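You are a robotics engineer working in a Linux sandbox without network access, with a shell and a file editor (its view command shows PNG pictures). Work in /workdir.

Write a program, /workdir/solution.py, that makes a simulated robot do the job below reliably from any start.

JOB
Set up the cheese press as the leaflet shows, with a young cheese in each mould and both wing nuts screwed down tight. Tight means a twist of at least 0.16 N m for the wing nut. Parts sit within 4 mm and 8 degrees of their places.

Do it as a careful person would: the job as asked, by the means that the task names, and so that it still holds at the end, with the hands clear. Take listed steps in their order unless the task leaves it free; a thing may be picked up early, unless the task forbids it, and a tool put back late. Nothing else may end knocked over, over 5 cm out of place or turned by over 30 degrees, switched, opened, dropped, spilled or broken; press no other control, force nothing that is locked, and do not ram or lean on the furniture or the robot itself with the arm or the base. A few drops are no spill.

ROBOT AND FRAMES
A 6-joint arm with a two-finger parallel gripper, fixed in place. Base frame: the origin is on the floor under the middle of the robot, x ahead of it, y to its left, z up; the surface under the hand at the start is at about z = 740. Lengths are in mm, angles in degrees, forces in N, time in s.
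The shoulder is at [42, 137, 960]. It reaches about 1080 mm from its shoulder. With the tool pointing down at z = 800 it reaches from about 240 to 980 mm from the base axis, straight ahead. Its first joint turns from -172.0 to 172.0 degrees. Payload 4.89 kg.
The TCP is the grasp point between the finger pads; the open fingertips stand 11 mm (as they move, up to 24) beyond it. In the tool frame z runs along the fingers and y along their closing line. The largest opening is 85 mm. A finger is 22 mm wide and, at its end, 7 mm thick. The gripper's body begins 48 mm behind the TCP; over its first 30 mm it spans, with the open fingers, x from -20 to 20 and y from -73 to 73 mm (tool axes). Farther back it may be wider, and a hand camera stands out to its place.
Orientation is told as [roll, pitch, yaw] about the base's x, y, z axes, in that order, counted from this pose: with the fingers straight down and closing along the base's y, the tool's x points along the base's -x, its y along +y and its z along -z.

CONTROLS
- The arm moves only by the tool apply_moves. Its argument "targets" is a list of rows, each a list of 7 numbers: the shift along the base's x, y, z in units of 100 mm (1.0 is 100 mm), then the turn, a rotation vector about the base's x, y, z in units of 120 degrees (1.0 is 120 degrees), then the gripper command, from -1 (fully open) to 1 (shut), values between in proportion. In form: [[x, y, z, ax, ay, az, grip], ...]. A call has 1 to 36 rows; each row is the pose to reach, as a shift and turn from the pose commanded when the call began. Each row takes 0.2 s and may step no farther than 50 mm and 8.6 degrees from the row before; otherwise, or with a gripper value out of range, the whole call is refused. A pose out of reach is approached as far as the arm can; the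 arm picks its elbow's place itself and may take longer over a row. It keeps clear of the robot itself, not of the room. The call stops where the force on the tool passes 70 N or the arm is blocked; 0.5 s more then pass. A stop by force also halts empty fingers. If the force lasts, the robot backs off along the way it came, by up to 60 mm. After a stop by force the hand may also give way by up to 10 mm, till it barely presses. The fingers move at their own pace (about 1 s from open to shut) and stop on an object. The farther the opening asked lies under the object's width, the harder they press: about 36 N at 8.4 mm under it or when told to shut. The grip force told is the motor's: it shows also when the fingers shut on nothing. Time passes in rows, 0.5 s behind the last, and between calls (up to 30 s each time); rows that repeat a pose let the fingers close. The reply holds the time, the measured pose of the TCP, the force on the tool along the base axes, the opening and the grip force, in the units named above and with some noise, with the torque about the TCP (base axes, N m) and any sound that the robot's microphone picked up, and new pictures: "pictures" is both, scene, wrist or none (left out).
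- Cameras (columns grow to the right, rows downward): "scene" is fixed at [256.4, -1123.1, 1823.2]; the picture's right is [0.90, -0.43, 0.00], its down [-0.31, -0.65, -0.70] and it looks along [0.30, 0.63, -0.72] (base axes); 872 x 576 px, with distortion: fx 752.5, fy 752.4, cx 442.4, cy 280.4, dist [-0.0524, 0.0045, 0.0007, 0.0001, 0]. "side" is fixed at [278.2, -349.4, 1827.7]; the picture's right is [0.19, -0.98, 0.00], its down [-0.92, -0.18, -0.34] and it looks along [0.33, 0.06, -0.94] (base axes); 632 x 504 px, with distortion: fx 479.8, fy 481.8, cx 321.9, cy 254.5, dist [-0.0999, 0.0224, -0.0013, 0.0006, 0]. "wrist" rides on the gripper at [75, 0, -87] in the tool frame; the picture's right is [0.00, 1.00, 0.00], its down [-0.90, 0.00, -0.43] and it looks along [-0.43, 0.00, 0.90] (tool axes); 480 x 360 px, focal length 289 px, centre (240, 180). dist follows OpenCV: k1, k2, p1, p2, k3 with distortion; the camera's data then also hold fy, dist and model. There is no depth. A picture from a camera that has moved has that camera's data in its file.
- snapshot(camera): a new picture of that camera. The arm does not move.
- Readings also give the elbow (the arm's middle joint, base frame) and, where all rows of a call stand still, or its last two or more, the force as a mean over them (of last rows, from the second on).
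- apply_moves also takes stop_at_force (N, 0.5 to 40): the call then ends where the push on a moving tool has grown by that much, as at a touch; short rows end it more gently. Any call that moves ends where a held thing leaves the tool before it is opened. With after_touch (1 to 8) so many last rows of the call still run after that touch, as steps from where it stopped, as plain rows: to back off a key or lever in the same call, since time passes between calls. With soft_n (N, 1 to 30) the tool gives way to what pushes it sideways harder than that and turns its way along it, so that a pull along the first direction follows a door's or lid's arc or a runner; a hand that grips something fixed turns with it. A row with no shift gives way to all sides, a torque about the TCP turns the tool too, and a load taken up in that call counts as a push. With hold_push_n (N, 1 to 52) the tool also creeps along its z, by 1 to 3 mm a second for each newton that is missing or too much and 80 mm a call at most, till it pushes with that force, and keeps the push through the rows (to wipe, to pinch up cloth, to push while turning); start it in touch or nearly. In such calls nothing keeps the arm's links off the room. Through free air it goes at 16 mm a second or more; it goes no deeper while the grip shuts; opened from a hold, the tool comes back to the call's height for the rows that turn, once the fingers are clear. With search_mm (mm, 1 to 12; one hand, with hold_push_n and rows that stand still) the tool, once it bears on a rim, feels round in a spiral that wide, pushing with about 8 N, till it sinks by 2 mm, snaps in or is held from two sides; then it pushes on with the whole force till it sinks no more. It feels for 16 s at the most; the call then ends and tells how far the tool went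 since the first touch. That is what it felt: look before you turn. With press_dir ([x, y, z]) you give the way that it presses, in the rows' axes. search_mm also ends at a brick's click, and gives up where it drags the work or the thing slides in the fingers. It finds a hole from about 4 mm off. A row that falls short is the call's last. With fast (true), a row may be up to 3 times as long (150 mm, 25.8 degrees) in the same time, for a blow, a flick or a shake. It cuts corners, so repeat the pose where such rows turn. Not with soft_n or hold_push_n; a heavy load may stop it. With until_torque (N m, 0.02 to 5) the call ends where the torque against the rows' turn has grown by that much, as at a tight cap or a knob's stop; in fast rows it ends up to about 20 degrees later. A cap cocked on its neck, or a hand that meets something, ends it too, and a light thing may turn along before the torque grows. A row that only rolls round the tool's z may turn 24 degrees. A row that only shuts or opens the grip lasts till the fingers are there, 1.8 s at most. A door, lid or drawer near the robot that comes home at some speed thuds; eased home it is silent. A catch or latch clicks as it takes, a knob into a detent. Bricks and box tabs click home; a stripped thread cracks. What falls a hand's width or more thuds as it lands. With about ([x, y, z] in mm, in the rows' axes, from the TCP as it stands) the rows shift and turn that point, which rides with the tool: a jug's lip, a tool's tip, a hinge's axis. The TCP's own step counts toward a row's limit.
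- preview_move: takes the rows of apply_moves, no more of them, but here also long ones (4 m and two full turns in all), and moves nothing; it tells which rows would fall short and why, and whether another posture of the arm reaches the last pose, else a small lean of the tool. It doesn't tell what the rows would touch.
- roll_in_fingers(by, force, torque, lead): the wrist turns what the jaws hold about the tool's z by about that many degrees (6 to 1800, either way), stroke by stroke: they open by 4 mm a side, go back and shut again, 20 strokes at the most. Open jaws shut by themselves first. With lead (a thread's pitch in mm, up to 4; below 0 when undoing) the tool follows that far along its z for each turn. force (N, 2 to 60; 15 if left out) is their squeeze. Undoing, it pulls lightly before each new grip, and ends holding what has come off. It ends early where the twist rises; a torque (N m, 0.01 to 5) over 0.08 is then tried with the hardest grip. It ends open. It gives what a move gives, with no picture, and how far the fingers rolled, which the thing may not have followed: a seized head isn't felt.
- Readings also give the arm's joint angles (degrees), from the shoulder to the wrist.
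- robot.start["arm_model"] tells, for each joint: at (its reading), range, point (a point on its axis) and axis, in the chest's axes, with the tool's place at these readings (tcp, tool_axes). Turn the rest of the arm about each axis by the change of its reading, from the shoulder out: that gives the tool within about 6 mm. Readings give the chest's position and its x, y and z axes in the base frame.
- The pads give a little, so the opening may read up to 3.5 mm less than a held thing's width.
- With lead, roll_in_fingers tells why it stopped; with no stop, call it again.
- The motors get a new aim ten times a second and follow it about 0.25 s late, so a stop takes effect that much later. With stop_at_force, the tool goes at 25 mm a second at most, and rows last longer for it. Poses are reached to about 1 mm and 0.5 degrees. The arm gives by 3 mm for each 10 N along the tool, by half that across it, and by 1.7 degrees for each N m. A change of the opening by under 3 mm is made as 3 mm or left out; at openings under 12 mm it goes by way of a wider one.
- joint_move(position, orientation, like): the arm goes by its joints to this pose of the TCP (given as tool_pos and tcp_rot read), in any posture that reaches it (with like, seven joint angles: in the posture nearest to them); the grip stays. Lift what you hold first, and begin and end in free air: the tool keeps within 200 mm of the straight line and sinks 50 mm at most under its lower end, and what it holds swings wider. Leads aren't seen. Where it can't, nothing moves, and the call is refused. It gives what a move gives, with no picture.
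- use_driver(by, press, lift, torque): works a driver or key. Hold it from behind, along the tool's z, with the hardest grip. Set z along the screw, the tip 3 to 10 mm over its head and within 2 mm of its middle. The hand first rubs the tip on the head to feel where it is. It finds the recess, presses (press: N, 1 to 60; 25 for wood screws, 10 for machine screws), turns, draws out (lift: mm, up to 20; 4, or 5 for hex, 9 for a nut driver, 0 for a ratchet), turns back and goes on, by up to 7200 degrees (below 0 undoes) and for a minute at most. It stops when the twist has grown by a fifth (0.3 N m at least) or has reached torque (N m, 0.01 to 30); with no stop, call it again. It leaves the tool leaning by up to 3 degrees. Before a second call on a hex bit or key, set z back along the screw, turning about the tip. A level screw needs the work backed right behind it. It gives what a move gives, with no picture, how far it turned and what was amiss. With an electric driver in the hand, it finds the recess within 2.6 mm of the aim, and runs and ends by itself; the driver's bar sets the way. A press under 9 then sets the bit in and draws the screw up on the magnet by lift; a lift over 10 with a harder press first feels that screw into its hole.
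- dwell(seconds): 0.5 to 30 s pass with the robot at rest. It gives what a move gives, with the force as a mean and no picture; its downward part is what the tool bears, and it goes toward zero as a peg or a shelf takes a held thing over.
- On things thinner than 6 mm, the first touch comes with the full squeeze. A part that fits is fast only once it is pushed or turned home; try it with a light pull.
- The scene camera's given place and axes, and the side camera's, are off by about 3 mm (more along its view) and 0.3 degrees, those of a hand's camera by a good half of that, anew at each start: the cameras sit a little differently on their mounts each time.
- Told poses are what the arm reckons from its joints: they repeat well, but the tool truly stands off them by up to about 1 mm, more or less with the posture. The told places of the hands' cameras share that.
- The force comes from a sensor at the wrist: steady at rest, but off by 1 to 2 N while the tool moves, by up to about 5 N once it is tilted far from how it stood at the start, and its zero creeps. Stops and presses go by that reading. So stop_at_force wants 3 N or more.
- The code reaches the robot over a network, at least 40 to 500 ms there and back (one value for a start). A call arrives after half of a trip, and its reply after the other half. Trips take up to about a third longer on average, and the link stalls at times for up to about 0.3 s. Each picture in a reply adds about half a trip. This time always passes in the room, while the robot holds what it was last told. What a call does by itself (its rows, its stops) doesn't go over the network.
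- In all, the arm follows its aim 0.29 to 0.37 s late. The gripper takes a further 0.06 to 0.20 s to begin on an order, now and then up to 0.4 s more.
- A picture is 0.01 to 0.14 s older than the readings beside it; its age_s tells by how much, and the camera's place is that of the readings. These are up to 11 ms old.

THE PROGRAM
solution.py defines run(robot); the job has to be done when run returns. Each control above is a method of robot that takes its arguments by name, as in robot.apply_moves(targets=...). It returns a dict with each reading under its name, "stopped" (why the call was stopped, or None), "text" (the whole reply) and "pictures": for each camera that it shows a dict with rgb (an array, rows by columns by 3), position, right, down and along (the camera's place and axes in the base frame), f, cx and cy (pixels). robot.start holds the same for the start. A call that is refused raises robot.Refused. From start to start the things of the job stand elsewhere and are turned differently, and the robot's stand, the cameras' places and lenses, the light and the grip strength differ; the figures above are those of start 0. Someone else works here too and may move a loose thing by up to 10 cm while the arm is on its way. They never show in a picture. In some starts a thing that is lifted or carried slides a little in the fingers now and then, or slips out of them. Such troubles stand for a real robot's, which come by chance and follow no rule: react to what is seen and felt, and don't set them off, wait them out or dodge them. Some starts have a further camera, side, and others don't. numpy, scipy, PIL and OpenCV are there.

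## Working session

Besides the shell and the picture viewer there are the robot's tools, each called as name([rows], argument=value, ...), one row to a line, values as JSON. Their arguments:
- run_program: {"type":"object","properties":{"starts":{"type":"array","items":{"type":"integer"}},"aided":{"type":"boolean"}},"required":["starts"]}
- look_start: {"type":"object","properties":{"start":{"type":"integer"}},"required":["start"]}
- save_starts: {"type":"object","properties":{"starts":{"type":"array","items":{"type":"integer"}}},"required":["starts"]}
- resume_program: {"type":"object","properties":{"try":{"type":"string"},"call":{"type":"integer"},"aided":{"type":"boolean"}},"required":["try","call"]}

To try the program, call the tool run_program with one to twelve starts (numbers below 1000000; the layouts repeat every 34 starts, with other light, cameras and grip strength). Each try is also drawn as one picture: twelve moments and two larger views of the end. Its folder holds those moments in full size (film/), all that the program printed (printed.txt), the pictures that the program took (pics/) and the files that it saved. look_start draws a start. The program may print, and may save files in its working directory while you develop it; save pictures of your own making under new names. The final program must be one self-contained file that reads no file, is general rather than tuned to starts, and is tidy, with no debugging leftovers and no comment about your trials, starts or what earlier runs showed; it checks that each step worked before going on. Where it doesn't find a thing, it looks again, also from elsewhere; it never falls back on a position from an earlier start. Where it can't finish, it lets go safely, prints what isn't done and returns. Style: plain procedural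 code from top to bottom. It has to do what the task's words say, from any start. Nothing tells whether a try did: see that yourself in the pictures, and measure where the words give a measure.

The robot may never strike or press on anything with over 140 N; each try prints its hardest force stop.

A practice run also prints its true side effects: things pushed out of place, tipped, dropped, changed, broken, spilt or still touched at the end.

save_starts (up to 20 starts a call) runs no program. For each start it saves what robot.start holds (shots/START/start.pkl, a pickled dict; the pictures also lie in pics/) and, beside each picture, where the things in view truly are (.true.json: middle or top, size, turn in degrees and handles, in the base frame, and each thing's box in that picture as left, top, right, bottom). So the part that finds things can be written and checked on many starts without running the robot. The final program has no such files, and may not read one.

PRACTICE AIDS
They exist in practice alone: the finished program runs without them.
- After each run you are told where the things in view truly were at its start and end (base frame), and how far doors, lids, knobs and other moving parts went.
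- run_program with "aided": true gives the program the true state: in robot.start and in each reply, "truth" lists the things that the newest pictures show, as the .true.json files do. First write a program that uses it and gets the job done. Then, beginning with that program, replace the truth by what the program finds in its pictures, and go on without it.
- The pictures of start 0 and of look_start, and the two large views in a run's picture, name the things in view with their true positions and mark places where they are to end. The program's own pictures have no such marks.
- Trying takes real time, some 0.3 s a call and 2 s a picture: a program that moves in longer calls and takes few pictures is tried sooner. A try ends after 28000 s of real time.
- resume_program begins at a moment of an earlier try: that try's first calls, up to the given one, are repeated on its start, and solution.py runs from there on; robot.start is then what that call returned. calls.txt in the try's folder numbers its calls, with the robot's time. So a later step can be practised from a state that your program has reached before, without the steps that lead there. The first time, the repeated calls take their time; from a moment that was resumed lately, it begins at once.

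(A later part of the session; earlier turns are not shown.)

run_program(starts=[56,64,47,51,34,42,65,52,45,63], aided=true)

```text
start 56: the program ran to its end; ended at 525 s after 219 calls; force stops 0; side effects: none; picture: runs/019_start56/film.png
truly, at the start (base frame, mm): cheese press slate middle [807.0, 244.0, 834.0], turned -93.0 degrees; whey tray middle [586.0, 263.0, 750.0], turned -126.0 degrees; cheese mould middle [601.0, 465.0, 775.0], turned 165.0 degrees; young cheese middle [729.0, 553.0, 760.0], turned -118.0 degrees; beech follower middle [995.0, 516.0, 768.0], turned -58.0 degrees; press spring middle [793.0, 683.0, 756.0], turned -136.0 degrees; cheese mould middle [608.0, 76.0, 775.0], turned 167.0 degrees; young cheese middle [842.0, -155.0, 760.0], turned -90.0 degrees; beech follower middle [709.0, 54.0, 768.0], turned 88.0 degrees; press spring middle [810.0, -7.0, 756.0], turned -125.0 degrees; oak press bar middle [939.0, 303.0, 748.0], turned -88.0 degrees; wing nut middle [779.0, 478.0, 749.0], turned -76.0 degrees; wing nut middle [860.0, 47.0, 749.0], turned -107.0 degrees
truly, at the end (base frame, mm): cheese press slate middle [807.0, 244.0, 834.0], turned -93.0 degrees; whey tray middle [807.0, 245.0, 776.0], turned -93.0 degrees; cheese mould middle [601.0, 465.0, 775.0], turned 165.0 degrees; young cheese middle [729.0, 553.0, 760.0], turned -118.0 degrees; beech follower middle [657.0, 169.0, 768.0], turned 121.0 degrees; press spring middle [706.0, 469.0, 756.0], turned -151.0 degrees; cheese mould middle [610.0, 65.0, 775.0], turned 168.0 degrees; young cheese middle [842.0, -155.0, 760.0], turned -90.0 degrees; beech follower middle [709.0, 54.0, 768.0], turned 88.0 degrees; press spring middle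 [810.0, -7.0, 756.0], turned -125.0 degrees; oak press bar middle [757.0, -31.0, 748.0], turned -27.0 degrees; wing nut middle [684.0, 386.0, 751.0], turned -168.0 degrees; wing nut middle [682.0, 245.0, 751.0], turned 42.0 degrees
Trouble: the bar has left the fingers.
Trouble: the mould has left the fingers.
Trouble: the fingers met something at the mould.
Trouble: the fingers met something at the mould.
Trouble: the fingers met something at the mould.
Trouble: the fingers met something at the mould.
Trouble: the fingers met something at the mould.
Gave up: too many mishaps. Not done: stand a mould in the tray; put a cheese in a mould; set a follower on a cheese; measure the rods; lay the bar on the followers; slip a spring over a rod; start a wing nut on a rod; screw a wing nut down tight.
sim 524.6 cpu 52

start 64: the program ran to its end; ended at 243 s after 105 calls; force stops 0; side effects: none; picture: runs/019_start64/film.png
truly, at the start (base frame, mm): cheese press slate middle [781.0, 267.0, 834.0], turned -85.0 degrees; whey tray middle [543.0, 293.0, 750.0], turned 42.0 degrees; cheese mould middle [996.0, 499.0, 775.0], turned 118.0 degrees; young cheese middle [832.0, 460.0, 760.0], turned -165.0 degrees; beech follower middle [951.0, 361.0, 768.0], turned -173.0 degrees; press spring middle [620.0, 468.0, 756.0], turned -129.0 degrees; cheese mould middle [700.0, 38.0, 775.0], turned -32.0 degrees; young cheese middle [713.0, -72.0, 760.0], turned 144.0 degrees; beech follower middle [545.0, 125.0, 768.0], turned -95.0 degrees; press spring middle [661.0, 138.0, 756.0], turned 141.0 degrees; oak press bar middle [888.0, 250.0, 748.0], turned -90.0 degrees; wing nut middle [951.0, 239.0, 749.0], turned -13.0 degrees; wing nut middle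 [742.0, -167.0, 749.0], turned 57.0 degrees
truly, at the end (base frame, mm): cheese press slate middle [781.0, 267.0, 834.0], turned -85.0 degrees; whey tray middle [543.0, 293.0, 750.0], turned 42.0 degrees; cheese mould middle [655.0, 235.0, 775.0], turned 118.0 degrees; young cheese middle [832.0, 460.0, 760.0], turned -165.0 degrees; beech follower middle [951.0, 361.0, 768.0], turned -173.0 degrees; press spring middle [620.0, 468.0, 756.0], turned -129.0 degrees; cheese mould middle [700.0, 38.0, 775.0], turned -32.0 degrees; young cheese middle [713.0, -72.0, 760.0], turned 144.0 degrees; beech follower middle [545.0, 125.0, 768.0], turned -95.0 degrees; press spring middle [661.0, 138.0, 756.0], turned 141.0 degrees; oak press bar middle [888.0, 250.0, 748.0], turned -90.0 degrees; wing nut middle [951.0, 239.0, 749.0], turned -13.0 degrees; wing nut middle [742.0, -167.0, 749.0], turned 57.0 degrees
Trouble: no room to grip the mould.
Trouble: something is in the way of the mould.
Trouble: something is in the way of the mould.
Trouble: something is in the way of the mould.
Trouble: something is in the way of the mould.
Trouble: something is in the way of the mould.
Gave up: too many mishaps. Not done: bring the parts within reach; put the tray on the slate; stand a mould in the tray; put a cheese in a mould; set a follower on a cheese; measure the rods; lay the bar on the followers; slip a spring over a rod; start a wing nut on a rod; screw a wing nut down tight.
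sim 242.1 cpu 26

start 47: the program ran to its end; ended at 670 s after 329 calls; force stops 0; side effects: none; picture: runs/019_start47/film.png
truly, at the start (base frame, mm): cheese press slate middle [778.0, 348.0, 834.0], turned -84.0 degrees; whey tray middle [583.0, 323.0, 750.0], turned -88.0 degrees; cheese mould middle [739.0, 571.0, 775.0], turned -144.0 degrees; young cheese middle [520.0, 472.0, 760.0], turned 133.0 degrees; beech follower middle [903.0, 561.0, 768.0], turned -91.0 degrees; press spring middle [908.0, 644.0, 756.0], turned -14.0 degrees; cheese mould middle [731.0, 67.0, 775.0], turned 169.0 degrees; young cheese middle [622.0, 76.0, 760.0], turned -72.0 degrees; beech follower middle [762.0, -61.0, 768.0], turned 51.0 degrees; press spring middle [656.0, 176.0, 756.0], turned -138.0 degrees; oak press bar middle [905.0, 369.0, 748.0], turned -91.0 degrees; wing nut middle [739.0, 676.0, 749.0], turned -166.0 degrees; wing nut middle [876.0, 149.0, 749.0], turned 1.0 degrees
truly, at the end (base frame, mm): cheese press slate middle [778.0, 348.0, 834.0], turned -84.0 degrees; whey tray middle [778.0, 347.0, 776.0], turned -84.0 degrees; cheese mould middle [576.0, 319.0, 775.0], turned 112.0 degrees; young cheese middle [520.0, 472.0, 760.0], turned 133.0 degrees; beech follower middle [728.0, 148.0, 768.0], turned -121.0 degrees; press spring middle [679.0, 273.0, 756.0], turned -29.0 degrees; cheese mould middle [783.0, 304.0, 805.0], turned -161.0 degrees; young cheese middle [622.0, 76.0, 760.0], turned -72.0 degrees; beech follower middle [762.0, -61.0, 768.0], turned 51.0 degrees; press spring middle [656.0, 176.0, 756.0], turned -138.0 degrees; oak press bar middle [603.0, 523.0, 748.0], turned -61.0 degrees; wing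 nut middle [810.0, 140.0, 751.0], turned -146.0 degrees; wing nut middle [829.0, 98.0, 751.0], turned -163.0 degrees
Trouble: the wing nut is not where it was.
Trouble: something is in the way of the wing nut.
Trouble: the mould does not go in.
Trouble: the mould has left the fingers.
Trouble: the fingers met something at the mould.
Trouble: the fingers met something at the mould.
Trouble: the fingers met something at the mould.
Trouble: the fingers met something at the mould.
Gave up: too many mishaps. Not done: stand a mould in the tray; put a cheese in a mould; set a follower on a cheese; measure the rods; lay the bar on the followers; slip a spring over a rod; start a wing nut on a rod; screw a wing nut down tight.
sim 669.9 cpu 51

start 51: the program ran to its end; ended at 910 s after 465 calls; force stops 0; side effects: none; picture: runs/019_start51/film.png
truly, at the start (base frame, mm): cheese press slate middle [792.0, 176.0, 834.0], turned -88.0 degrees; whey tray middle [499.0, 78.0, 750.0], turned 105.0 degrees; cheese mould middle [635.0, 249.0, 775.0], turned -22.0 degrees; young cheese middle [811.0, 396.0, 760.0], turned -125.0 degrees; beech follower middle [693.0, 639.0, 768.0], turned -105.0 degrees; press spring middle [716.0, 412.0, 756.0], turned -107.0 degrees; cheese mould middle [680.0, -154.0, 775.0], turned -53.0 degrees; young cheese middle [546.0, -159.0, 760.0], turned -168.0 degrees; beech follower middle [803.0, -38.0, 768.0], turned -42.0 degrees; press spring middle [924.0, 142.0, 756.0], turned 50.0 degrees; oak press bar middle [912.0, 547.0, 748.0], turned -86.0 degrees; wing nut middle [777.0, 480.0, 749.0], turned 122.0 degrees; wing nut middle [650.0, 88.0, 749.0], turned -97.0 degrees
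truly, at the end (base frame, mm): cheese press slate middle [792.0, 176.0, 834.0], turned -88.0 degrees; whey tray middle [793.0, 176.0, 776.0], turned 92.0 degrees; cheese mould middle [791.0, 221.0, 805.0], turned -32.0 degrees; young cheese middle [791.0, 221.0, 794.0], turned -124.0 degrees; beech follower middle [794.0, 132.0, 842.0], turned -135.0 degrees; press spring middle [796.0, 60.0, 902.0], turned -140.0 degrees; cheese mould middle [794.0, 131.0, 805.0], turned 7.0 degrees; young cheese middle [793.0, 131.0, 794.0], turned -129.0 degrees; beech follower middle [791.0, 221.0, 842.0], turned -22.0 degrees; press spring middle [788.0, 292.0, 902.0], turned 60.0 degrees; oak press bar middle [792.0, 176.0, 878.0], turned -88.0 degrees; wing nut middle [788.0, 292.0, 930.0], turned 28.0 degrees; wing nut middle [796.0, 60.0, 930.0], turned -170.0 degrees
wing nut tightened to 0.27 N m
wing nut tightened to 0.27 N m
The press is set up.
sim 910.3 cpu 27

start 34: the program ran to its end; ended at 948 s after 453 calls; force stops 0; side effects: none; picture: runs/019_start34/film.png
truly, at the start (base frame, mm): cheese press slate middle [581.0, -173.0, 834.0], turned -97.0 degrees; whey tray middle [635.0, 123.0, 750.0], turned -119.0 degrees; cheese mould middle [388.0, 3.0, 775.0], turned 64.0 degrees; young cheese middle [893.0, 26.0, 760.0], turned -47.0 degrees; beech follower middle [462.0, 140.0, 768.0], turned -154.0 degrees; press spring middle [421.0, -122.0, 756.0], turned 176.0 degrees; cheese mould middle [534.0, -489.0, 775.0], turned -130.0 degrees; young cheese middle [596.0, -595.0, 760.0], turned 113.0 degrees; beech follower middle [432.0, -317.0, 768.0], turned -32.0 degrees; press spring middle [631.0, -418.0, 756.0], turned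 -22.0 degrees; oak press bar middle [741.0, -268.0, 748.0], turned -105.0 degrees; wing nut middle [755.0, -56.0, 749.0], turned -19.0 degrees; wing nut middle [530.0, -394.0, 749.0], turned 63.0 degrees
truly, at the end (base frame, mm): cheese press slate middle [581.0, -172.0, 834.0], turned -97.0 degrees; whey tray middle [581.0, -172.0, 776.0], turned -97.0 degrees; cheese mould middle [586.0, -127.0, 805.0], turned 44.0 degrees; young cheese middle [573.0, -217.0, 794.0], turned -76.0 degrees; beech follower middle [575.0, -217.0, 842.0], turned 166.0 degrees; press spring middle [595.0, -57.0, 902.0], turned -164.0 degrees; cheese mould middle [574.0, -217.0, 805.0], turned -130.0 degrees; young cheese middle [586.0, -127.0, 794.0], turned 142.0 degrees; beech follower middle [586.0, -127.0, 842.0], turned -2.0 degrees; press spring middle [567.0, -287.0, 902.0], turned -22.0 degrees; oak press bar middle [582.0, -173.0, 878.0], turned -97.0 degrees; wing nut middle [595.0, -57.0, 930.0], turned 180.0 degrees; wing nut middle [567.0, -288.0, 930.0], turned -22.0 degrees
wing nut tightened to 0.26 N m
wing nut tightened to 0.25 N m
The press is set up.
sim 947.7 cpu 25

start 42: the program ran to its end; ended at 1019 s after 533 calls; force stops 0; side effects: none; picture: runs/019_start42/film.png
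truly, at the start (base frame, mm): cheese press slate middle [723.0, 250.0, 834.0], turned -90.0 degrees; whey tray middle [466.0, 213.0, 750.0], turned 6.0 degrees; cheese mould middle [588.0, 409.0, 775.0], turned -126.0 degrees; young cheese middle [791.0, 468.0, 760.0], turned 0.0 degrees; beech follower middle [581.0, 563.0, 768.0], turned -142.0 degrees; press spring middle [881.0, 238.0, 756.0], turned 59.0 degrees; cheese mould middle [689.0, -8.0, 775.0], turned 99.0 degrees; young cheese middle [808.0, -31.0, 760.0], turned -86.0 degrees; beech follower middle [598.0, 29.0, 768.0], turned -178.0 degrees; press spring middle [604.0, 139.0, 756.0], turned -151.0 degrees; oak press bar middle [827.0, 240.0, 748.0], turned -91.0 degrees; wing nut middle [902.0, 414.0, 749.0], turned 39.0 degrees; wing nut middle [601.0, -37.0, 749.0], turned 176.0 degrees
truly, at the end (base frame, mm): cheese press slate middle [723.0, 250.0, 834.0], turned -90.0 degrees; whey tray middle [724.0, 250.0, 776.0], turned -90.0 degrees; cheese mould middle [725.0, 205.0, 805.0], turned -123.0 degrees; young cheese middle [725.0, 206.0, 794.0], turned -19.0 degrees; beech follower middle [723.0, 295.0, 842.0], turned -161.0 degrees; press spring middle [723.0, 367.0, 902.0], turned 67.0 degrees; cheese mould middle [723.0, 295.0, 805.0], turned 139.0 degrees; young cheese middle [722.0, 295.0, 794.0], turned -68.0 degrees; beech follower middle [724.0, 204.0, 842.0], turned -159.0 degrees; press spring middle [724.0, 134.0, 902.0], turned -155.0 degrees; oak press bar middle [723.0, 250.0, 878.0], turned -90.0 degrees; wing nut middle [723.0, 134.0, 930.0], turned 18.0 degrees; wing nut middle [723.0, 366.0, 930.0], turned 155.0 degrees
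wing nut tightened to 0.29 N m
wing nut tightened to 0.26 N m
The press is set up.
sim 1018.9 cpu 32

start 65: the program ran to its end; ended at 1315 s after 593 calls; force stops 0; side effects: none; picture: runs/019_start65/film.png
truly, at the start (base frame, mm): cheese press slate middle [719.0, 377.0, 834.0], turned -85.0 degrees; whey tray middle [506.0, 451.0, 750.0], turned -137.0 degrees; cheese mould middle [579.0, 269.0, 775.0], turned -128.0 degrees; young cheese middle [612.0, 628.0, 760.0], turned 91.0 degrees; beech follower middle [935.0, 578.0, 768.0], turned 154.0 degrees; press spring middle [764.0, 559.0, 756.0], turned -12.0 degrees; cheese mould middle [547.0, 72.0, 775.0], turned 62.0 degrees; young cheese middle [708.0, -42.0, 760.0], turned -117.0 degrees; beech follower middle [686.0, 135.0, 768.0], turned -93.0 degrees; press spring middle [591.0, 168.0, 756.0], turned -119.0 degrees; oak press bar middle [837.0, 445.0, 748.0], turned -87.0 degrees; wing nut middle [901.0, 427.0, 749.0], turned 178.0 degrees; wing nut middle [820.0, 122.0, 749.0], turned -42.0 degrees
truly, at the end (base frame, mm): cheese press slate middle [719.0, 377.0, 834.0], turned -85.0 degrees; whey tray middle [719.0, 377.0, 776.0], turned -84.0 degrees; cheese mould middle [714.0, 420.0, 805.0], turned -128.0 degrees; young cheese middle [714.0, 421.0, 794.0], turned 59.0 degrees; beech follower middle [714.0, 421.0, 842.0], turned -115.0 degrees; press spring middle [730.0, 261.0, 902.0], turned -32.0 degrees; cheese mould middle [723.0, 331.0, 805.0], turned 108.0 degrees; young cheese middle [724.0, 331.0, 794.0], turned -100.0 degrees; beech follower middle [724.0, 331.0, 842.0], turned -75.0 degrees; press spring middle [708.0, 492.0, 902.0], turned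 -88.0 degrees; oak press bar middle [719.0, 377.0, 878.0], turned -84.0 degrees; wing nut middle [730.0, 261.0, 930.0], turned 129.0 degrees; wing nut middle [707.0, 492.0, 930.0], turned 40.0 degrees
Trouble: the cheese has shifted.
Trouble: the spring has left the fingers.
Trouble: the spring is not where it was.
Trouble: the spring is not where it was.
wing nut tightened to 0.25 N m
wing nut tightened to 0.26 N m
The press is set up.
sim 1314.2 cpu 42

start 52: the program ran to its end; ended at 632 s after 323 calls; force stops 0; side effects: none; picture: runs/019_start52/film.png
truly, at the start (base frame, mm): cheese press slate middle [739.0, 376.0, 834.0], turned -91.0 degrees; whey tray middle [559.0, 412.0, 750.0], turned 102.0 degrees; cheese mould middle [734.0, 660.0, 775.0], turned 170.0 degrees; young cheese middle [538.0, 577.0, 760.0], turned -42.0 degrees; beech follower middle [923.0, 600.0, 768.0], turned 63.0 degrees; press spring middle [608.0, 624.0, 756.0], turned -22.0 degrees; cheese mould middle [745.0, 21.0, 775.0], turned 81.0 degrees; young cheese middle [756.0, 152.0, 760.0], turned -76.0 degrees; beech follower middle [615.0, 22.0, 768.0], turned 10.0 degrees; press spring middle [583.0, 194.0, 756.0], turned 72.0 degrees; oak press bar middle [839.0, 365.0, 748.0], turned -89.0 degrees; wing nut middle [964.0, 357.0, 749.0], turned 104.0 degrees; wing nut middle [474.0, 141.0, 749.0], turned 169.0 degrees
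truly, at the end (base frame, mm): cheese press slate middle [739.0, 376.0, 834.0], turned -91.0 degrees; whey tray middle [739.0, 376.0, 776.0], turned 89.0 degrees; cheese mould middle [740.0, 421.0, 805.0], turned 141.0 degrees; young cheese middle [739.0, 330.0, 794.0], turned -54.0 degrees; beech follower middle [737.0, 330.0, 842.0], turned 53.0 degrees; press spring middle [608.0, 624.0, 756.0], turned -22.0 degrees; cheese mould middle [737.0, 331.0, 805.0], turned 121.0 degrees; young cheese middle [740.0, 421.0, 794.0], turned -58.0 degrees; beech follower middle [740.0, 421.0, 842.0], turned 40.0 degrees; press spring middle [583.0, 194.0, 756.0], turned 72.0 degrees; oak press bar middle [829.0, 364.0, 748.0], turned -93.0 degrees; wing nut middle [611.0, 254.0, 751.0], turned 28.0 degrees; wing nut middle [513.0, 126.0, 751.0], turned -161.0 degrees
Trouble: the wing nut was not gripped.
Trouble: the wing nut was not gripped.
Trouble: the bar has left the fingers.
Trouble: no way to grip the bar.
Trouble: no way to grip the bar.
Trouble: no way to grip the bar.
Trouble: no way to grip the bar.
Trouble: no way to grip the bar.
Gave up: too many mishaps. Not done: lay the bar on the followers; slip a spring over a rod; start a wing nut on a rod; screw a wing nut down tight.
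sim 632.2 cpu 64

start 45: the program ran to its end; ended at 1013 s after 532 calls; force stops 0; side effects: none; picture: runs/019_start45/film.png
truly, at the start (base frame, mm): cheese press slate middle [734.0, 266.0, 834.0], turned -92.0 degrees; whey tray middle [529.0, 203.0, 750.0], turned -145.0 degrees; cheese mould middle [918.0, 571.0, 775.0], turned -168.0 degrees; young cheese middle [640.0, 682.0, 760.0], turned -5.0 degrees; beech follower middle [560.0, 350.0, 768.0], turned -50.0 degrees; press spring middle [725.0, 443.0, 756.0], turned -29.0 degrees; cheese mould middle [631.0, 22.0, 775.0], turned -150.0 degrees; young cheese middle [468.0, -12.0, 760.0], turned 143.0 degrees; beech follower middle [838.0, -55.0, 768.0], turned 168.0 degrees; press spring middle [772.0, -87.0, 756.0], turned -36.0 degrees; oak press bar middle [858.0, 306.0, 748.0], turned -87.0 degrees; wing nut middle [814.0, 527.0, 749.0], turned -118.0 degrees; wing nut middle [764.0, 48.0, 749.0], turned 155.0 degrees
truly, at the end (base frame, mm): cheese press slate middle [734.0, 266.0, 834.0], turned -92.0 degrees; whey tray middle [735.0, 265.0, 776.0], turned -92.0 degrees; cheese mould middle [733.0, 221.0, 805.0], turned -169.0 degrees; young cheese middle [733.0, 221.0, 794.0], turned -37.0 degrees; beech follower middle [733.0, 221.0, 842.0], turned -70.0 degrees; press spring middle [738.0, 383.0, 902.0], turned -13.0 degrees; cheese mould middle [737.0, 309.0, 805.0], turned -130.0 degrees; young cheese middle [737.0, 308.0, 794.0], turned -176.0 degrees; beech follower middle [736.0, 310.0, 842.0], turned -162.0 degrees; press spring middle [730.0, 151.0, 902.0], turned -17.0 degrees; oak press bar middle [735.0, 266.0, 878.0], turned -92.0 degrees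; wing nut middle [730.0, 150.0, 930.0], turned -162.0 degrees; wing nut middle [739.0, 382.0, 930.0], turned 36.0 degrees
Trouble: the cheese has left the fingers.
wing nut tightened to 0.25 N m
wing nut tightened to 0.26 N m
The press is set up.
sim 1012.6 cpu 48

start 63: the program ran to its end; ended at 1092 s after 532 calls; force stops 0; side effects: none; picture: runs/019_start63/film.png
truly, at the start (base frame, mm): cheese press slate middle [758.0, 184.0, 834.0], turned -92.0 degrees; whey tray middle [513.0, 140.0, 750.0], turned 146.0 degrees; cheese mould middle [613.0, 457.0, 775.0], turned -44.0 degrees; young cheese middle [781.0, 603.0, 760.0], turned -130.0 degrees; beech follower middle [609.0, 347.0, 768.0], turned -101.0 degrees; press spring middle [753.0, 403.0, 756.0], turned 101.0 degrees; cheese mould middle [738.0, -96.0, 775.0], turned -7.0 degrees; young cheese middle [559.0, -135.0, 760.0], turned 89.0 degrees; beech follower middle [839.0, -21.0, 768.0], turned -89.0 degrees; press spring middle [547.0, -29.0, 756.0], turned -142.0 degrees; oak press bar middle [924.0, 390.0, 748.0], turned 110.0 degrees; wing nut middle [590.0, 591.0, 749.0], turned -154.0 degrees; wing nut middle [656.0, -183.0, 749.0], turned 156.0 degrees
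truly, at the end (base frame, mm): cheese press slate middle [758.0, 184.0, 834.0], turned -92.0 degrees; whey tray middle [758.0, 184.0, 776.0], turned 87.0 degrees; cheese mould middle [760.0, 228.0, 805.0], turned -74.0 degrees; young cheese middle [759.0, 227.0, 794.0], turned -158.0 degrees; beech follower middle [760.0, 228.0, 842.0], turned -111.0 degrees; press spring middle [763.0, 300.0, 902.0], turned 95.0 degrees; cheese mould middle [756.0, 138.0, 805.0], turned 43.0 degrees; young cheese middle [756.0, 137.0, 794.0], turned 128.0 degrees; beech follower middle [756.0, 139.0, 842.0], turned -79.0 degrees; press spring middle [754.0, 68.0, 902.0], turned -127.0 degrees; oak press bar middle [758.0, 184.0, 878.0], turned 88.0 degrees; wing nut middle [763.0, 300.0, 930.0], turned -150.0 degrees; wing nut middle [754.0, 68.0, 930.0], turned -177.0 degrees
wing nut tightened to 0.55 N m
wing nut tightened to 0.25 N m
The press is set up.
sim 1091.4 cpu 31
```

```bash
cd /workdir; L=runs/019_start56/log.txt; grep -n '^!!' $L | head -20; echo; awk '/^take bar/{f=1} f{print} /^!!/{if(f)exit}' $L | cut -c1-210 | head -30; echo ......; awk '/^put_in mould/{f=1} f{print; n++} n>62{exit}' $L | cut -c1-210
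```

```text
66:!! put_down the bar has left the fingers
265:!! insert the mould has left the fingers
266:!! put_in the mould has left the fingers
286:!! take the fingers met something at the mould
287:!! put_in the fingers met something at the mould
305:!! take the fingers met something at the mould
306:!! put_in the fingers met something at the mould
324:!! take the fingers met something at the mould
325:!! put_in the fingers met something at the mould
343:!! take the fingers met something at the mould
344:!! put_in the fingers met something at the mould
362:!! take the fingers met something at the mould
363:!! put_in the fingers met something at the mould

take bar tilt-20 c8 cpu 16
    31 t84.7 n16 [904.2, 305.3, 867.4] [0.1, -15.1, 1.6] F [0.0, -0.5, 0.7] T 0.04 w 45.1 0.1 
    32 LOOK 14
    33 t91.5 n26 [938.8, 301.6, 830.4] [0.1, 19.8, -88.3] F [-0.5, 0.2, 1.1] T -0.02 w 45.1 0.1 
    34 LOOK 15
  fit bar v2 [4.0, 4.0, 0, 0, 0, 8] s=0.97 moved [0.0, -1.4, 0.0] [0.0, 0.0, 0.1] at [938.9, 304.0, 739.6] err [-0.1, 1.0, -0.4] tilt 0.0/0 dyaw 0.1
    35 t93.9 n3 [939.1, 300.2, 811.0] [0.1, 19.8, -87.8] F [-0.2, 0.3, 1.4] T 0.0 w 45.1 0.0 
    36 t97.5 n13 stop_=5 [938.9, 300.3, 765.6] [0.1, 19.8, -87.8] F [-0.2, 0.4, 1.3] T 0.02 w 45.1 0.1 
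  lower short -0.1
    37 LOOK 16
  fit bar v2 [1.5, 1.5, 0, 0, 0, 8] s=0.96 moved [-0.0, -0.2, 0.0] [0.0, 0.0, 0.0] at [938.8, 303.8, 739.6] err [-0.2, 0.8, -0.4] tilt 0.0/0 dyaw 0.1
    38 t100.2 n2 [938.8, 300.3, 765.7] [0.1, 19.8, -87.8] F [-0.3, 0.5, 1.6] T -0.01 w 36.1 29.0 
    39 LOOK 17
  fit bar v1 [0.2, 0.5, 0.1, 0.3, 0.3, 1] s=0.78 moved [0.1, -0.0, -0.0] [-0.0, 0.0, -0.1] at [938.8, 303.8, 739.6] err [-0.2, 0.8, -0.4] tilt 0.1/0 dyaw 0.0
    40 t102.4 n3 [939.2, 300.1, 796.0] [-0.1, 20.1, -87.9] F [-0.1, 0.0, -0.7] T -0.03 w 36.1 28.9 
put_down  cpu 16
    41 t106.0 n27 [912.2, 290.7, 938.8] [0.2, 20.2, -88.4] F [-0.7, -0.1, 0.3] T -0.04 w 0.0 20.5 stopped in row 5: the held thing left the tool; the commanded pose is now the measured one
!! put_down the bar has left the fingers
......
put_in mould tray  cpu 45
take mould tilt0 c0 cpu 45
    147 t370.2 n19 [610.7, 78.2, 869.2] [0.1, 0.3, 8.2] F [-1.2, -0.1, 1.6] T -0.01 w 74.8 0.0 
    148 LOOK 53
  fit mould v1 [4.0, 4.0, 0, 0, 0, 0] s=0.91 moved [-2.5, -1.8, 0.0] [0.0, 0.0, 0.0] at [607.8, 76.8, 739.6] err [-0.2, 0.8, -0.4] tilt 0.0/0
    149 t372.4 n3 [608.1, 76.6, 848.7] [0.1, 0.3, 8.2] F [-1.1, -0.2, 1.5] T 0.02 w 74.8 0.0 
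    150 t376.0 n13 stop_=5 [608.0, 76.8, 803.5] [0.1, 0.3, 8.2] F [-0.5, 0.1, 1.9] T -0.01 w 74.8 0.0 
  lower short -0.2
    151 LOOK 54
  fit mould v1 [1.5, 1.5, 0, 0, 0, 0] s=0.88 moved [0.2, -0.0, 0.0] [0.0, 0.0, 0.0] at [608.0, 76.8, 739.6] err [-0.0, 0.8, -0.4] tilt 0.0/0
    152 t379.1 n2 [607.9, 76.8, 803.6] [-0.2, 0.0, 8.2] F [0.1, 0.3, 1.9] T 0.0 w 60.5 17.1 
    153 LOOK 55
  fit mould v1 [1, 0.5, 0.1, 0.3, 0.3, 1] s=0.84 moved [0.1, 0.1, 0.1] [0.1, -0.1, 0.1] at [608.1, 76.7, 739.7] err [0.1, 0.8, -0.3] tilt 0.2/0
    154 t381.4 n3 [607.7, 76.6, 834.0] [0.1, 0.2, 8.2] F [-1.0, 0.3, 0.8] T -0.03 w 60.5 16.8 
insert mould tray   cpu 46
    155 t383.4 n22 [607.9, 76.6, 939.0] [0.0, 0.0, 8.2] F [-0.8, -0.1, 0.8] T -0.01 w 53.9 0.0 stopped in row 4: the held thing left the tool; the commanded pose is now the measured one
!! insert the mould has left the fingers
!! put_in the mould has left the fingers
recover cpu 46
    156 t385.2 n2 [607.9, 76.6, 939.1] [0.1, 0.1, 8.2] F [-1.0, 0.0, 0.5] T -0.02 w 74.8 0.0 
    157 t387.3 n5 [607.6, 76.3, 1004.0] [0.1, 0.1, 8.2] F [-0.1, 0.0, 1.0] T -0.02 w 74.8 0.1 
    158 t390.6 n11 [591.4, 39.6, 986.6] [0.3, -0.2, 67.9] F [-0.8, 0.0, 1.0] T -0.01 w 84.7 0.1 
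    159 LOOK 56
    160 t394.4 n11 [567.0, 72.4, 987.0] [-0.3, -0.1, 8.2] F [-0.6, -0.4, 1.2] T -0.02 w 84.7 0.0 
    161 LOOK 57
    162 t398.3 n11 [584.0, 110.0, 986.7] [-0.1, -0.1, -51.9] F [-1.4, -0.4, 0.9] T 0.0 w 84.7 0.1 
    163 LOOK 58
  fit cheese v3 [4.0, 4.0, 0, 0, 0, 0] s=0.87 moved [-1.2, -3.1, 0.0] [0.0, 0.0, 0.0] at [842.6, -155.1, 739.6] err [0.6, -0.1, -0.4] tilt 0.0/0
  detect mould [([608.5, 65.4, 809.6], 0, 180)]
put_in mould tray  cpu 49
take mould tilt30 c66 cpu 50
    164 t406.1 n13 [607.9, 65.7, 827.1] [0.1, -30.0, -43.4] F [-0.5, -1.3, 0.8] T 0.09 w 74.8 0.1 
    165 LOOK 59
  fit mould v1 [4.0, 4.0, 0, 0, 0, 0] s=0.88 moved [0.5, -0.3, 0.0] [0.0, 0.0, 0.0] at [608.9, 65.0, 809.6] err [0.9, 0.0, -0.4] tilt 180.0/0
    166 t408.3 n3 [608.6, 65.1, 807.5] [0.1, -30.0, -43.4] F [-0.8, -1.0, 0.9] T 0.1 w 74.8 0.0 
    167 t411.6 n13 stop_=5 [608.9, 64.8, 771.7] [0.1, -29.9, -43.4] F [-1.0, -1.5, 1.8] T 0.12 w 74.8 0.1 stopped in row 12: the force on the tool changed by as much as was asked; the commanded pose now lies on
  lower short 9.5
!! take the fingers met something at the mould
!! put_in the fingers met something at the mould
recover cpu 50
    168 t413.0 n2 [608.9, 64.8, 771.8] [0.1, -30.0, -43.4] F [-0.8, -1.4, 1.0] T 0.13 w 74.8 0.0 
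    169 t415.0 n5 [608.5, 65.0, 836.3] [0.1, -30.0, -43.4] F [-0.6, -1.3, 0.2] T 0.1 w 74.8 0.1 
    170 t418.7 n13 [584.3, 99.7, 986.8] [-0.1, -0.1, -53.1] F [-1.4, -0.4, 0.5] T -0.02 w 84.7 0.1 
    171 LOOK 60
    172 t422.6 n11 [567.4, 62.1, 986.8] [0.2, -0.2, 6.9] F [-0.7, 0.2, 0.9] T 0.0 w 84.7 0.1 
    173 LOOK 61
    174 t426.5 n11 [591.1, 28.4, 986.9] [0.3, 0.0, 66.7] F [-1.0, 0.1, 1.0] T -0.01 w 84.7 0.0 
    175 LOOK 62
put_in mould tray  cpu 50
take mould tilt30 c66 cpu 50
    176 t433.1 n23 [608.8, 65.6, 827.3] [-0.2, -30.0, -43.1] F [-0.9, -1.3, 1.0] T 0.11 w 74.8 0.2 
    177 LOOK 63
  fit mould v1 [4.0, 4.0, 0, 0, 0, 0] s=0.90 moved [0.3, -0.4, 0.0] [0.0, 0.0, 0.0] at [609.3, 64.6, 809.6] err [0.3, -0.4, -0.4] tilt 180.0/0
    178 t435.3 n3 [608.4, 65.0, 807.1] [-0.2, -30.0, -43.1] F [-0.5, -0.7, 0.3] T 0.06 w 74.8 0.1 
    179 t438.6 n13 stop_=5 [609.5, 65.2, 771.6] [-0.2, -29.8, -43.1] F [-1.2, -1.4, 2.6] T 0.12 w 74.8 0.0 stopped in row 12: the force on the tool changed by as much as was asked; the commanded pose now lies o
  lower short 9.4
!! take the fingers met something at the mould
!! put_in the fingers met something at the mould
recover cpu 50
    180 t440.0 n2 [609.5, 65.2, 771.7] [-0.2, -29.9, -43.1] F [-0.5, -1.7, 1.6] T 0.11 w 74.8 0.2 
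    181 t442.0 n5 [609.0, 65.0, 836.4] [-0.2, -30.0, -43.1] F [-0.7, -1.2, -0.4] T 0.1 w 74.8 0.1 
    182 t445.6 n13 [585.1, 98.8, 986.7] [0.2, 0.0, -53.5] F [-0.7, -0.2, 0.5] T -0.02 w 84.7 0.1 
    183 LOOK 64
```

```bash
cd /workdir; grep -h 'left the tool' runs/019_*/log.txt runs/013_*/log.txt -B1 | grep -v '^--' | cut -c1-150; L=runs/019_start47/log.txt; grep -n '^!!' $L | head -8; grep -B14 -m1 '^!! ' $L | cut -c1-200; echo ....; grep -B9 -m1 '^!! put_down something' $L | cut -c1-200
```

```text
  fit cheese v1 [1.5, 1.5, 0, 0, 0, 0] s=0.84 moved [0.3, 0.3, 0.0] [0.0, 0.0, 0.0] at [640.0, 683.0, 740.0] err [0.0, 1.0, 0.0] tilt 0.0/0
    130 t256.5 n2 [639.6, 682.8, 785.3] [0.0, 0.0, 69.6] F [0.1, 0.9, -0.2] T 0.0 w 50.1 3.2 stopped in row 2: the held thing left the tool; the comma
  fit cheese v1 [1, 0.5, 0.1, 0.3, 0.3, 1] s=0.81 moved [0.0, -0.0, -0.0] [0.0, -0.0, 0.0] at [639.8, 683.1, 740.0] err [-0.2, 1.1, -0.0] tilt 0.0/0
    132 t257.8 n3 [639.8, 682.9, 815.7] [-0.1, -0.1, 69.6] F [-0.1, 0.3, -0.7] T -0.01 w 49.6 1.1 stopped in row 3: the held thing left the tool; the 
  fit mould v1 [1, 0.5, 0.1, 0.3, 0.3, 1] s=0.53 moved [-0.1, -0.1, -0.0] [0.2, 0.1, -0.0] at [580.0, 321.7, 739.2] err [0.1, -1.4, -0.8] tilt 0.2/0
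    277 t575.0 n3 [579.8, 322.0, 833.5] [-0.1, 0.2, -48.2] F [1.3, 0.2, -0.5] T 0.02 w 53.6 0.1 stopped in row 3: the held thing left the tool; the co
  fit bar v1 [0.2, 0.5, 0.1, 0.3, 0.3, 1] s=0.80 moved [0.1, 0.0, 0.0] [-0.1, 0.0, -0.1] at [840.0, 365.5, 740.2] err [-0.0, 0.5, 0.2] tilt 0.1/0 dyaw
    279 t543.3 n3 [839.8, 365.9, 797.2] [0.0, 0.1, 90.5] F [0.2, 0.1, -0.3] T 0.0 w 2.0 1.1 stopped in row 3: the held thing left the tool; the comman
put_down  cpu 16
    41 t106.0 n27 [912.2, 290.7, 938.8] [0.2, 20.2, -88.4] F [-0.7, -0.1, 0.3] T -0.04 w 0.0 20.5 stopped in row 5: the held thing left the tool; the 
insert mould tray   cpu 46
    155 t383.4 n22 [607.9, 76.6, 939.0] [0.0, 0.0, 8.2] F [-0.8, -0.1, 0.8] T -0.01 w 53.9 0.0 stopped in row 4: the held thing left the tool; the com
insert spring slate   cpu 33
    258 t566.9 n18 [590.3, 167.9, 940.0] [0.3, 0.2, -102.3] F [-0.3, -0.5, -0.6] T 0.0 w 14.3 0.0 stopped in row 6: the held thing left the tool; the 
  fit wing nut v1 [1.5, 1.5, 0, 0, 0, 8] s=0.56 moved [0.8, 0.2, 0.0] [-0.0, 0.0, -1.2] at [470.9, -359.1, 750.2] err [-0.7, 0.2, 2.2] tilt 90.0/124 d
    65 t127.1 n2 [456.7, -355.6, 771.1] [5.3, 24.2, -20.5] F [0.7, -0.9, -0.6] T -0.04 w 0.0 23.4 stopped in row 2: the held thing left the tool; the 
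  fit cheese v1 [1, 0.5, 0.1, 0.3, 0.3, 1] s=0.81 moved [-0.0, 0.0, -0.0] [0.0, -0.0, -0.0] at [523.1, 490.1, 739.8] err [0.1, 0.1, -0.2] tilt 0.0/0
    201 t439.1 n3 [522.9, 489.5, 815.2] [0.0, 0.0, 76.5] F [0.3, -0.4, -0.3] T -0.01 w 47.5 0.1 stopped in row 3: the held thing left the tool; the co
206:!! put_down the wing nut is not where it was
299:!! put_down something is in the way of the wing nut
471:!! put_in the mould does not go in
510:!! take the mould has left the fingers
511:!! put_in the mould has left the fingers
530:!! take the fingers met something at the mould
531:!! put_in the fingers met something at the mould
550:!! take the fingers met something at the mould
  fit wing nut v1 [0.1, 0.1, 0.1, 0.1, 0.3, 0.2] s=0.29 moved [0.0, -0.0, 0.0] [0.0, 0.0, -0.0] at [670.9, 314.0, 773.5] err [1.9, -6.0, 0.5] tilt 90.0/92 dyaw 25.7
  check_grasp support 0.29/0.29 grasp [0.9, -8.9, 18.0] err [1.9, -6.0, 0.5] tilt 90.0/92 dyaw 25.7
    119 t244.1 n3 [673.1, 323.8, 781.4] [1.9, -20.2, -45.6] F [0.8, -0.8, -1.0] T 0.0 w 18.4 38.9 
    120 t246.8 n9 stop_=4 [673.2, 323.8, 767.3] [2.0, -20.2, -45.6] F [0.3, -0.1, -0.2] T 0.01 w 18.4 38.5 stopped in row 9: the force on the tool changed by as much as was asked; the commanded pose n
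  lower short 2.1
    121 t248.4 n2 [673.2, 323.8, 767.3] [2.0, -20.2, -45.6] F [0.5, -0.7, -0.4] T 0.01 w 31.0 0.1 
    122 t250.1 n5 [673.3, 323.8, 831.8] [2.0, -20.2, -45.6] F [0.2, 0.3, -1.4] T -0.01 w 31.0 0.0 
    123 t254.7 n0 secon=4 [673.3, 323.8, 831.7] [2.0, -20.2, -45.6] F [0.7, 0.0, -1.3] T -0.02 w 31.0 0.1 
    124 LOOK 45
  fit wing nut v1 [4.0, 4.0, 0, 0, 0, 8] s=0.40 moved [-2.0, 8.7, 0.0] [0.0, -0.0, -15.7] at [666.9, 325.3, 748.9] err [0.9, 0.9, -0.1] tilt 90.0/90 dyaw 10.0
  fit wing nut v1 [4.0, 4.0, 0, 0, 0, 8] s=0.39 moved [-2.0, 8.7, 0.0] [0.0, 0.0, -15.6] at [667.0, 325.3, 748.9] err [0.9, 0.9, -0.1] tilt 90.0/90 dyaw 10.1
  fit wing nut v1 [4.0, 4.0, 0, 0, 0, 8] s=0.24 moved [3.9, 0.7, 0.0] [-0.0, 0.0, 4.6] at [675.4, 314.2, 749.0] err [6.7, -7.2, -0.0] tilt 90.0/90 dyaw 30.3
  fit wing nut v1 [4.0, 4.0, 0, 0, 0, 8] s=0.43 moved [-0.3, 4.6, 0.0] [0.0, 0.0, -9.4] at [669.3, 320.1, 749.0] err [2.5, -3.3, -0.0] tilt 90.0/90 dyaw 16.3
  fit wing nut v1 [4.0, 4.0, 0, 0, 0, 8] s=0.23 moved [-2.2, 0.7, 0.0] [-0.0, 0.0, -9.6] at [668.9, 317.4, 753.1] err [0.6, -7.2, -2.1] tilt 123.0/90 dyaw 16.1
!! put_down the wing nut is not where it was
....
    163 t324.4 n3 [685.6, 326.4, 794.7] [-0.2, -30.1, -147.5] F [1.0, -0.3, 0.5] T -0.02 w 43.9 38.3 
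put_down  cpu 34
    164 t332.0 n28 [667.0, 208.1, 790.1] [-2.5, 61.0, -134.7] F [0.7, -1.0, -1.6] T 0.1 w 43.9 37.9 
    165 LOOK 59
  fit wing nut v1 [0.1, 0.1, 0.1, 0.1, 0.3, 0.2] s=0.84 moved [0.0, 0.0, 0.0] [-0.0, 0.0, -0.0] at [674.9, 217.4, 769.7] err [-0.0, -0.2, -2.7] tilt 31.9/33 dyaw -0.2
  check_grasp support 0.84/0.64 grasp [-12.0, -0.1, 20.6] err [-0.0, -0.2, -2.7] tilt 31.9/33 dyaw -0.2
    166 t333.5 n3 [666.7, 208.2, 779.8] [-2.5, 61.0, -134.8] F [0.6, -0.1, -2.6] T 0.01 w 43.9 38.2 
    167 t335.3 n9 stop_=4 [666.9, 208.3, 772.1] [-2.4, 61.0, -134.7] F [0.5, -0.8, -1.0] T 0.07 w 43.9 38.0 stopped in row 6: the force on the tool changed by as much as was asked; the commanded pose 
  lower short 8.5
!! put_down something is in the way of the wing nut
```

```bash
cd /workdir; L=runs/019_start47/log.txt; n=$(grep -n -m1 'does not go in' $L | cut -d: -f1); sed -n "$((n-62)),$((n))p" $L | cut -c1-250
```

```text
    225 t446.3 n3 [783.7, 302.1, 852.0] [0.0, 0.1, 55.7] F [0.0, 0.4, -0.7] T 0.01 w 60.1 19.2 
    226 t449.7 n13 stop_=4 [784.6, 302.7, 833.9] [0.0, 0.1, 55.7] F [0.9, 0.4, -1.2] T 0.03 w 60.1 18.5 
  lower short 0.4
    227 t451.2 n2 [784.5, 302.8, 833.9] [0.0, 0.1, 55.7] F [0.6, 0.6, -0.7] T 0.03 w 74.2 0.0 
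    228 t453.0 n5 [784.1, 303.0, 898.6] [0.0, 0.1, 55.7] F [0.7, 0.1, -0.6] T 0.0 w 74.2 0.0 
check_seated mould tray  cpu 41
    229 LOOK 80
  fit mould v1 [1.5, 1.5, 1.5, 1, 1, 0] s=0.79 moved [0.4, 0.1, 1.6] [-0.3, 0.1, 0.0] at [784.0, 301.7, 770.8] err [0.0, -1.1, 0.8] tilt 0.3/0
  fit mould v1 [1.5, 1.5, 0, 0, 0, 0] s=0.75 moved [0.4, 0.9, 0.0] [0.0, 0.0, 0.0] at [784.4, 302.6, 769.2] err [0.4, -0.4, -0.8] tilt 0.0/0
put_in mould tray  cpu 42
take mould tilt0 c0 cpu 42
    230 t458.0 n20 [743.6, 573.5, 868.8] [0.0, 0.3, 70.0] F [0.2, 0.1, -0.2] T 0.01 w 74.2 0.1 
    231 LOOK 81
  fit mould v1 [4.0, 4.0, 0, 0, 0, 0] s=0.58 moved [-3.4, -2.3, 0.0] [0.0, 0.0, 0.0] at [740.0, 571.1, 739.2] err [1.0, 0.1, -0.8] tilt 0.0/0
    232 t459.6 n3 [740.2, 571.6, 848.3] [0.0, 0.3, 70.0] F [1.1, 0.6, 0.3] T 0.03 w 74.2 0.1 
    233 t462.9 n13 stop_=5 [740.2, 571.5, 803.5] [0.0, 0.3, 70.0] F [0.6, 0.1, -0.5] T 0.03 w 74.2 0.1 
  lower short 0.1
    234 LOOK 82
  fit mould v1 [1.5, 1.5, 0, 0, 0, 0] s=0.56 moved [-0.3, 0.3, 0.0] [0.0, 0.0, 0.0] at [739.7, 571.3, 739.2] err [0.7, 0.3, -0.8] tilt 0.0/0
    235 t465.3 n2 [740.2, 571.5, 803.7] [0.0, 0.3, 70.0] F [1.2, -0.3, -0.6] T 0.02 w 59.8 19.1 
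    236 LOOK 83
  fit mould v1 [1, 0.5, 0.1, 0.3, 0.3, 1] s=0.49 moved [-0.1, -0.2, 0.0] [-0.1, 0.1, 0.1] at [739.9, 570.9, 739.2] err [1.0, -0.0, -0.8] tilt 0.1/0
    237 t466.9 n3 [740.0, 571.3, 833.7] [0.0, 0.3, 70.0] F [0.6, -0.1, -1.0] T 0.04 w 59.8 18.6 
insert mould tray   cpu 42
    238 t472.4 n22 [775.4, 391.3, 864.8] [-0.2, 0.0, 50.0] F [0.9, 0.9, -1.0] T 0.01 w 59.8 18.2 
    239 LOOK 84
  fit mould v1 [0.1, 0.1, 0.1, 0.1, 0.3, 0.2] s=0.15 moved [-0.0, -0.0, -0.0] [-0.0, 0.0, 0.0] at [775.3, 390.9, 800.3] err [1.1, -0.1, 6.3] tilt 0.2/0
  fit mould v1 [3, 0.2, 3, 0.1, 5, 0.5] s=0.70 moved [-0.9, -1.2, -3.0] [0.3, -0.3, -0.0] at [774.6, 390.0, 797.3] err [0.3, -1.2, 3.3] tilt 0.6/0
  fit mould v1 [3, 0.2, 3, 0.1, 5, 0.5] s=0.71 moved [-0.9, -1.2, 1.0] [0.3, -0.3, -0.0] at [774.6, 390.0, 797.3] err [0.3, -1.2, 3.3] tilt 0.6/0
  fit mould v1 [3, 0.2, 3, 0.1, 5, 0.5] s=0.62 moved [-0.4, -0.5, 4.2] [-0.8, 0.7, 0.0] at [774.5, 390.0, 796.6] err [0.8, -0.5, 2.6] tilt 0.9/0
  check_grasp support 0.71/0.68 grasp [1.5, 0.0, 67.5] err [0.3, -1.2, 3.3] tilt 0.6/0
  fit tray v1 [0.4, 0.4, 0, 0, 0, 0.2] s=0.60 moved [0.1, -0.1, 0.0] [-0.0, 0.0, 0.0] at [779.2, 346.4, 765.2] err [0.2, -0.6, -1.1] tilt 0.0/0 dyaw -0.3
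  check_base slate support 0.48
    240 t474.1 n3 [776.2, 392.4, 854.7] [0.0, 0.5, 50.0] F [1.0, -0.2, -0.5] T 0.0 w 59.8 18.2 
    241 t477.4 n13 stop_=4 [776.2, 392.6, 840.5] [0.0, 0.4, 50.0] F [0.3, 0.0, 0.2] T 0.03 w 59.8 18.9 stopped in row 13: the force on the tool changed by as much as was asked; the commanded pose now lies on the row's line, as far along as the tool g
  lower short 3.8
    242 t490.8 n5 hold_=3 searc=3 [771.8, 395.3, 840.6] [-0.8, 0.1, 51.3] F [0.9, -1.3, 0.6] T 0.02 w 59.8 18.5 the tool went since the first touch: [-4.2, 2.7, 0.0] | stopped in row 5: it sank and bears again, or is held from two sides; the commande
    243 t492.2 n3 [771.6, 395.4, 860.1] [-0.7, 0.2, 51.3] F [1.2, 0.0, -0.8] T 0.02 w 59.8 19.0 
insert mould tray   cpu 43
    244 t493.6 n3 [776.1, 393.1, 867.9] [0.0, 0.5, 51.3] F [0.5, 0.7, -0.7] T 0.01 w 59.8 18.6 
    245 LOOK 85
  fit mould v1 [0.1, 0.1, 0.1, 0.1, 0.3, 0.2] s=0.65 moved [-0.0, -0.0, 0.0] [-0.1, 0.1, 0.0] at [774.7, 391.4, 800.4] err [-0.2, -1.6, 2.4] tilt 0.0/1
  check_grasp support 0.65/0.68 grasp [1.6, -0.0, 67.5] err [-0.2, -1.6, 2.4] tilt 0.0/1
  fit tray v1 [0.4, 0.4, 0, 0, 0, 0.2] s=0.44 moved [0.3, -0.1, 0.0] [-0.0, 0.0, 0.0] at [779.5, 346.3, 765.2] err [2.5, -2.7, -1.1] tilt 0.0/0 dyaw -0.2
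  check_base slate support 0.53
    246 t495.1 n3 [777.0, 392.1, 854.8] [-0.1, 0.5, 51.3] F [0.7, 0.6, -0.4] T 0.03 w 59.8 18.7 
    247 t498.4 n13 stop_=4 [776.2, 393.5, 840.3] [-0.1, 0.4, 51.3] F [1.4, 0.7, 0.1] T 0.0 w 59.8 18.7 stopped in row 13: the force on the tool changed by as much as was asked; the commanded pose now lies on the row's line, as far along as the tool g
  lower short 3.6
    248 t515.8 n5 hold_=3 searc=3 [775.0, 395.8, 840.7] [0.2, 1.1, 54.6] F [-2.7, -1.8, 5.0] T 0.0 w 59.8 19.1 the tool went since the first touch: [-1.1, 2.5, 0.0]
    249 t517.1 n3 [775.2, 396.1, 858.6] [0.1, 0.9, 54.6] F [0.6, -0.4, -1.4] T 0.01 w 59.8 19.2 
insert mould tray   cpu 43
    250 t518.9 n5 [777.1, 393.0, 866.1] [-0.1, 0.4, 44.6] F [1.1, 0.1, -0.7] T 0.02 w 59.8 18.6 
    251 LOOK 86
  fit mould v1 [0.1, 0.1, 0.1, 0.1, 0.3, 0.2] s=0.65 moved [0.0, -0.0, 0.0] [-0.0, 0.0, -0.0] at [775.7, 391.4, 798.6] err [-0.3, -1.5, 2.6] tilt 0.1/0
  check_grasp support 0.65/0.68 grasp [1.6, -0.0, 67.5] err [-0.3, -1.5, 2.6] tilt 0.1/0
  fit tray v1 [0.4, 0.4, 0, 0, 0, 0.2] s=0.56 moved [-0.2, -0.1, 0.0] [-0.0, 0.0, 0.0] at [779.4, 346.2, 765.2] err [2.4, -2.8, -1.1] tilt 0.0/0 dyaw -0.2
  check_base slate support 0.44
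    252 t520.5 n3 [776.8, 392.6, 853.7] [-0.1, 0.4, 44.7] F [0.5, 0.6, -0.9] T 0.02 w 59.8 18.5 
    253 t523.6 n13 stop_=4 [776.2, 392.8, 840.1] [-0.1, 0.4, 44.7] F [0.3, 0.1, -0.2] T 0.01 w 59.8 18.4 stopped in row 13: the force on the tool changed by as much as was asked; the commanded pose now lies on the row's line, as far along as the tool
  lower short 3.4
    254 t540.9 n5 hold_=3 searc=3 [774.9, 394.0, 840.4] [-0.8, -0.1, 49.3] F [1.6, -0.5, 2.1] T -0.01 w 59.8 18.7 the tool went since the first touch: [-1.3, 1.2, 0.2]
    255 t542.3 n3 [774.5, 393.9, 859.5] [-0.3, 0.3, 48.5] F [0.8, 0.1, -1.6] T 0.0 w 59.8 18.7 
!! put_in the mould does not go in
```

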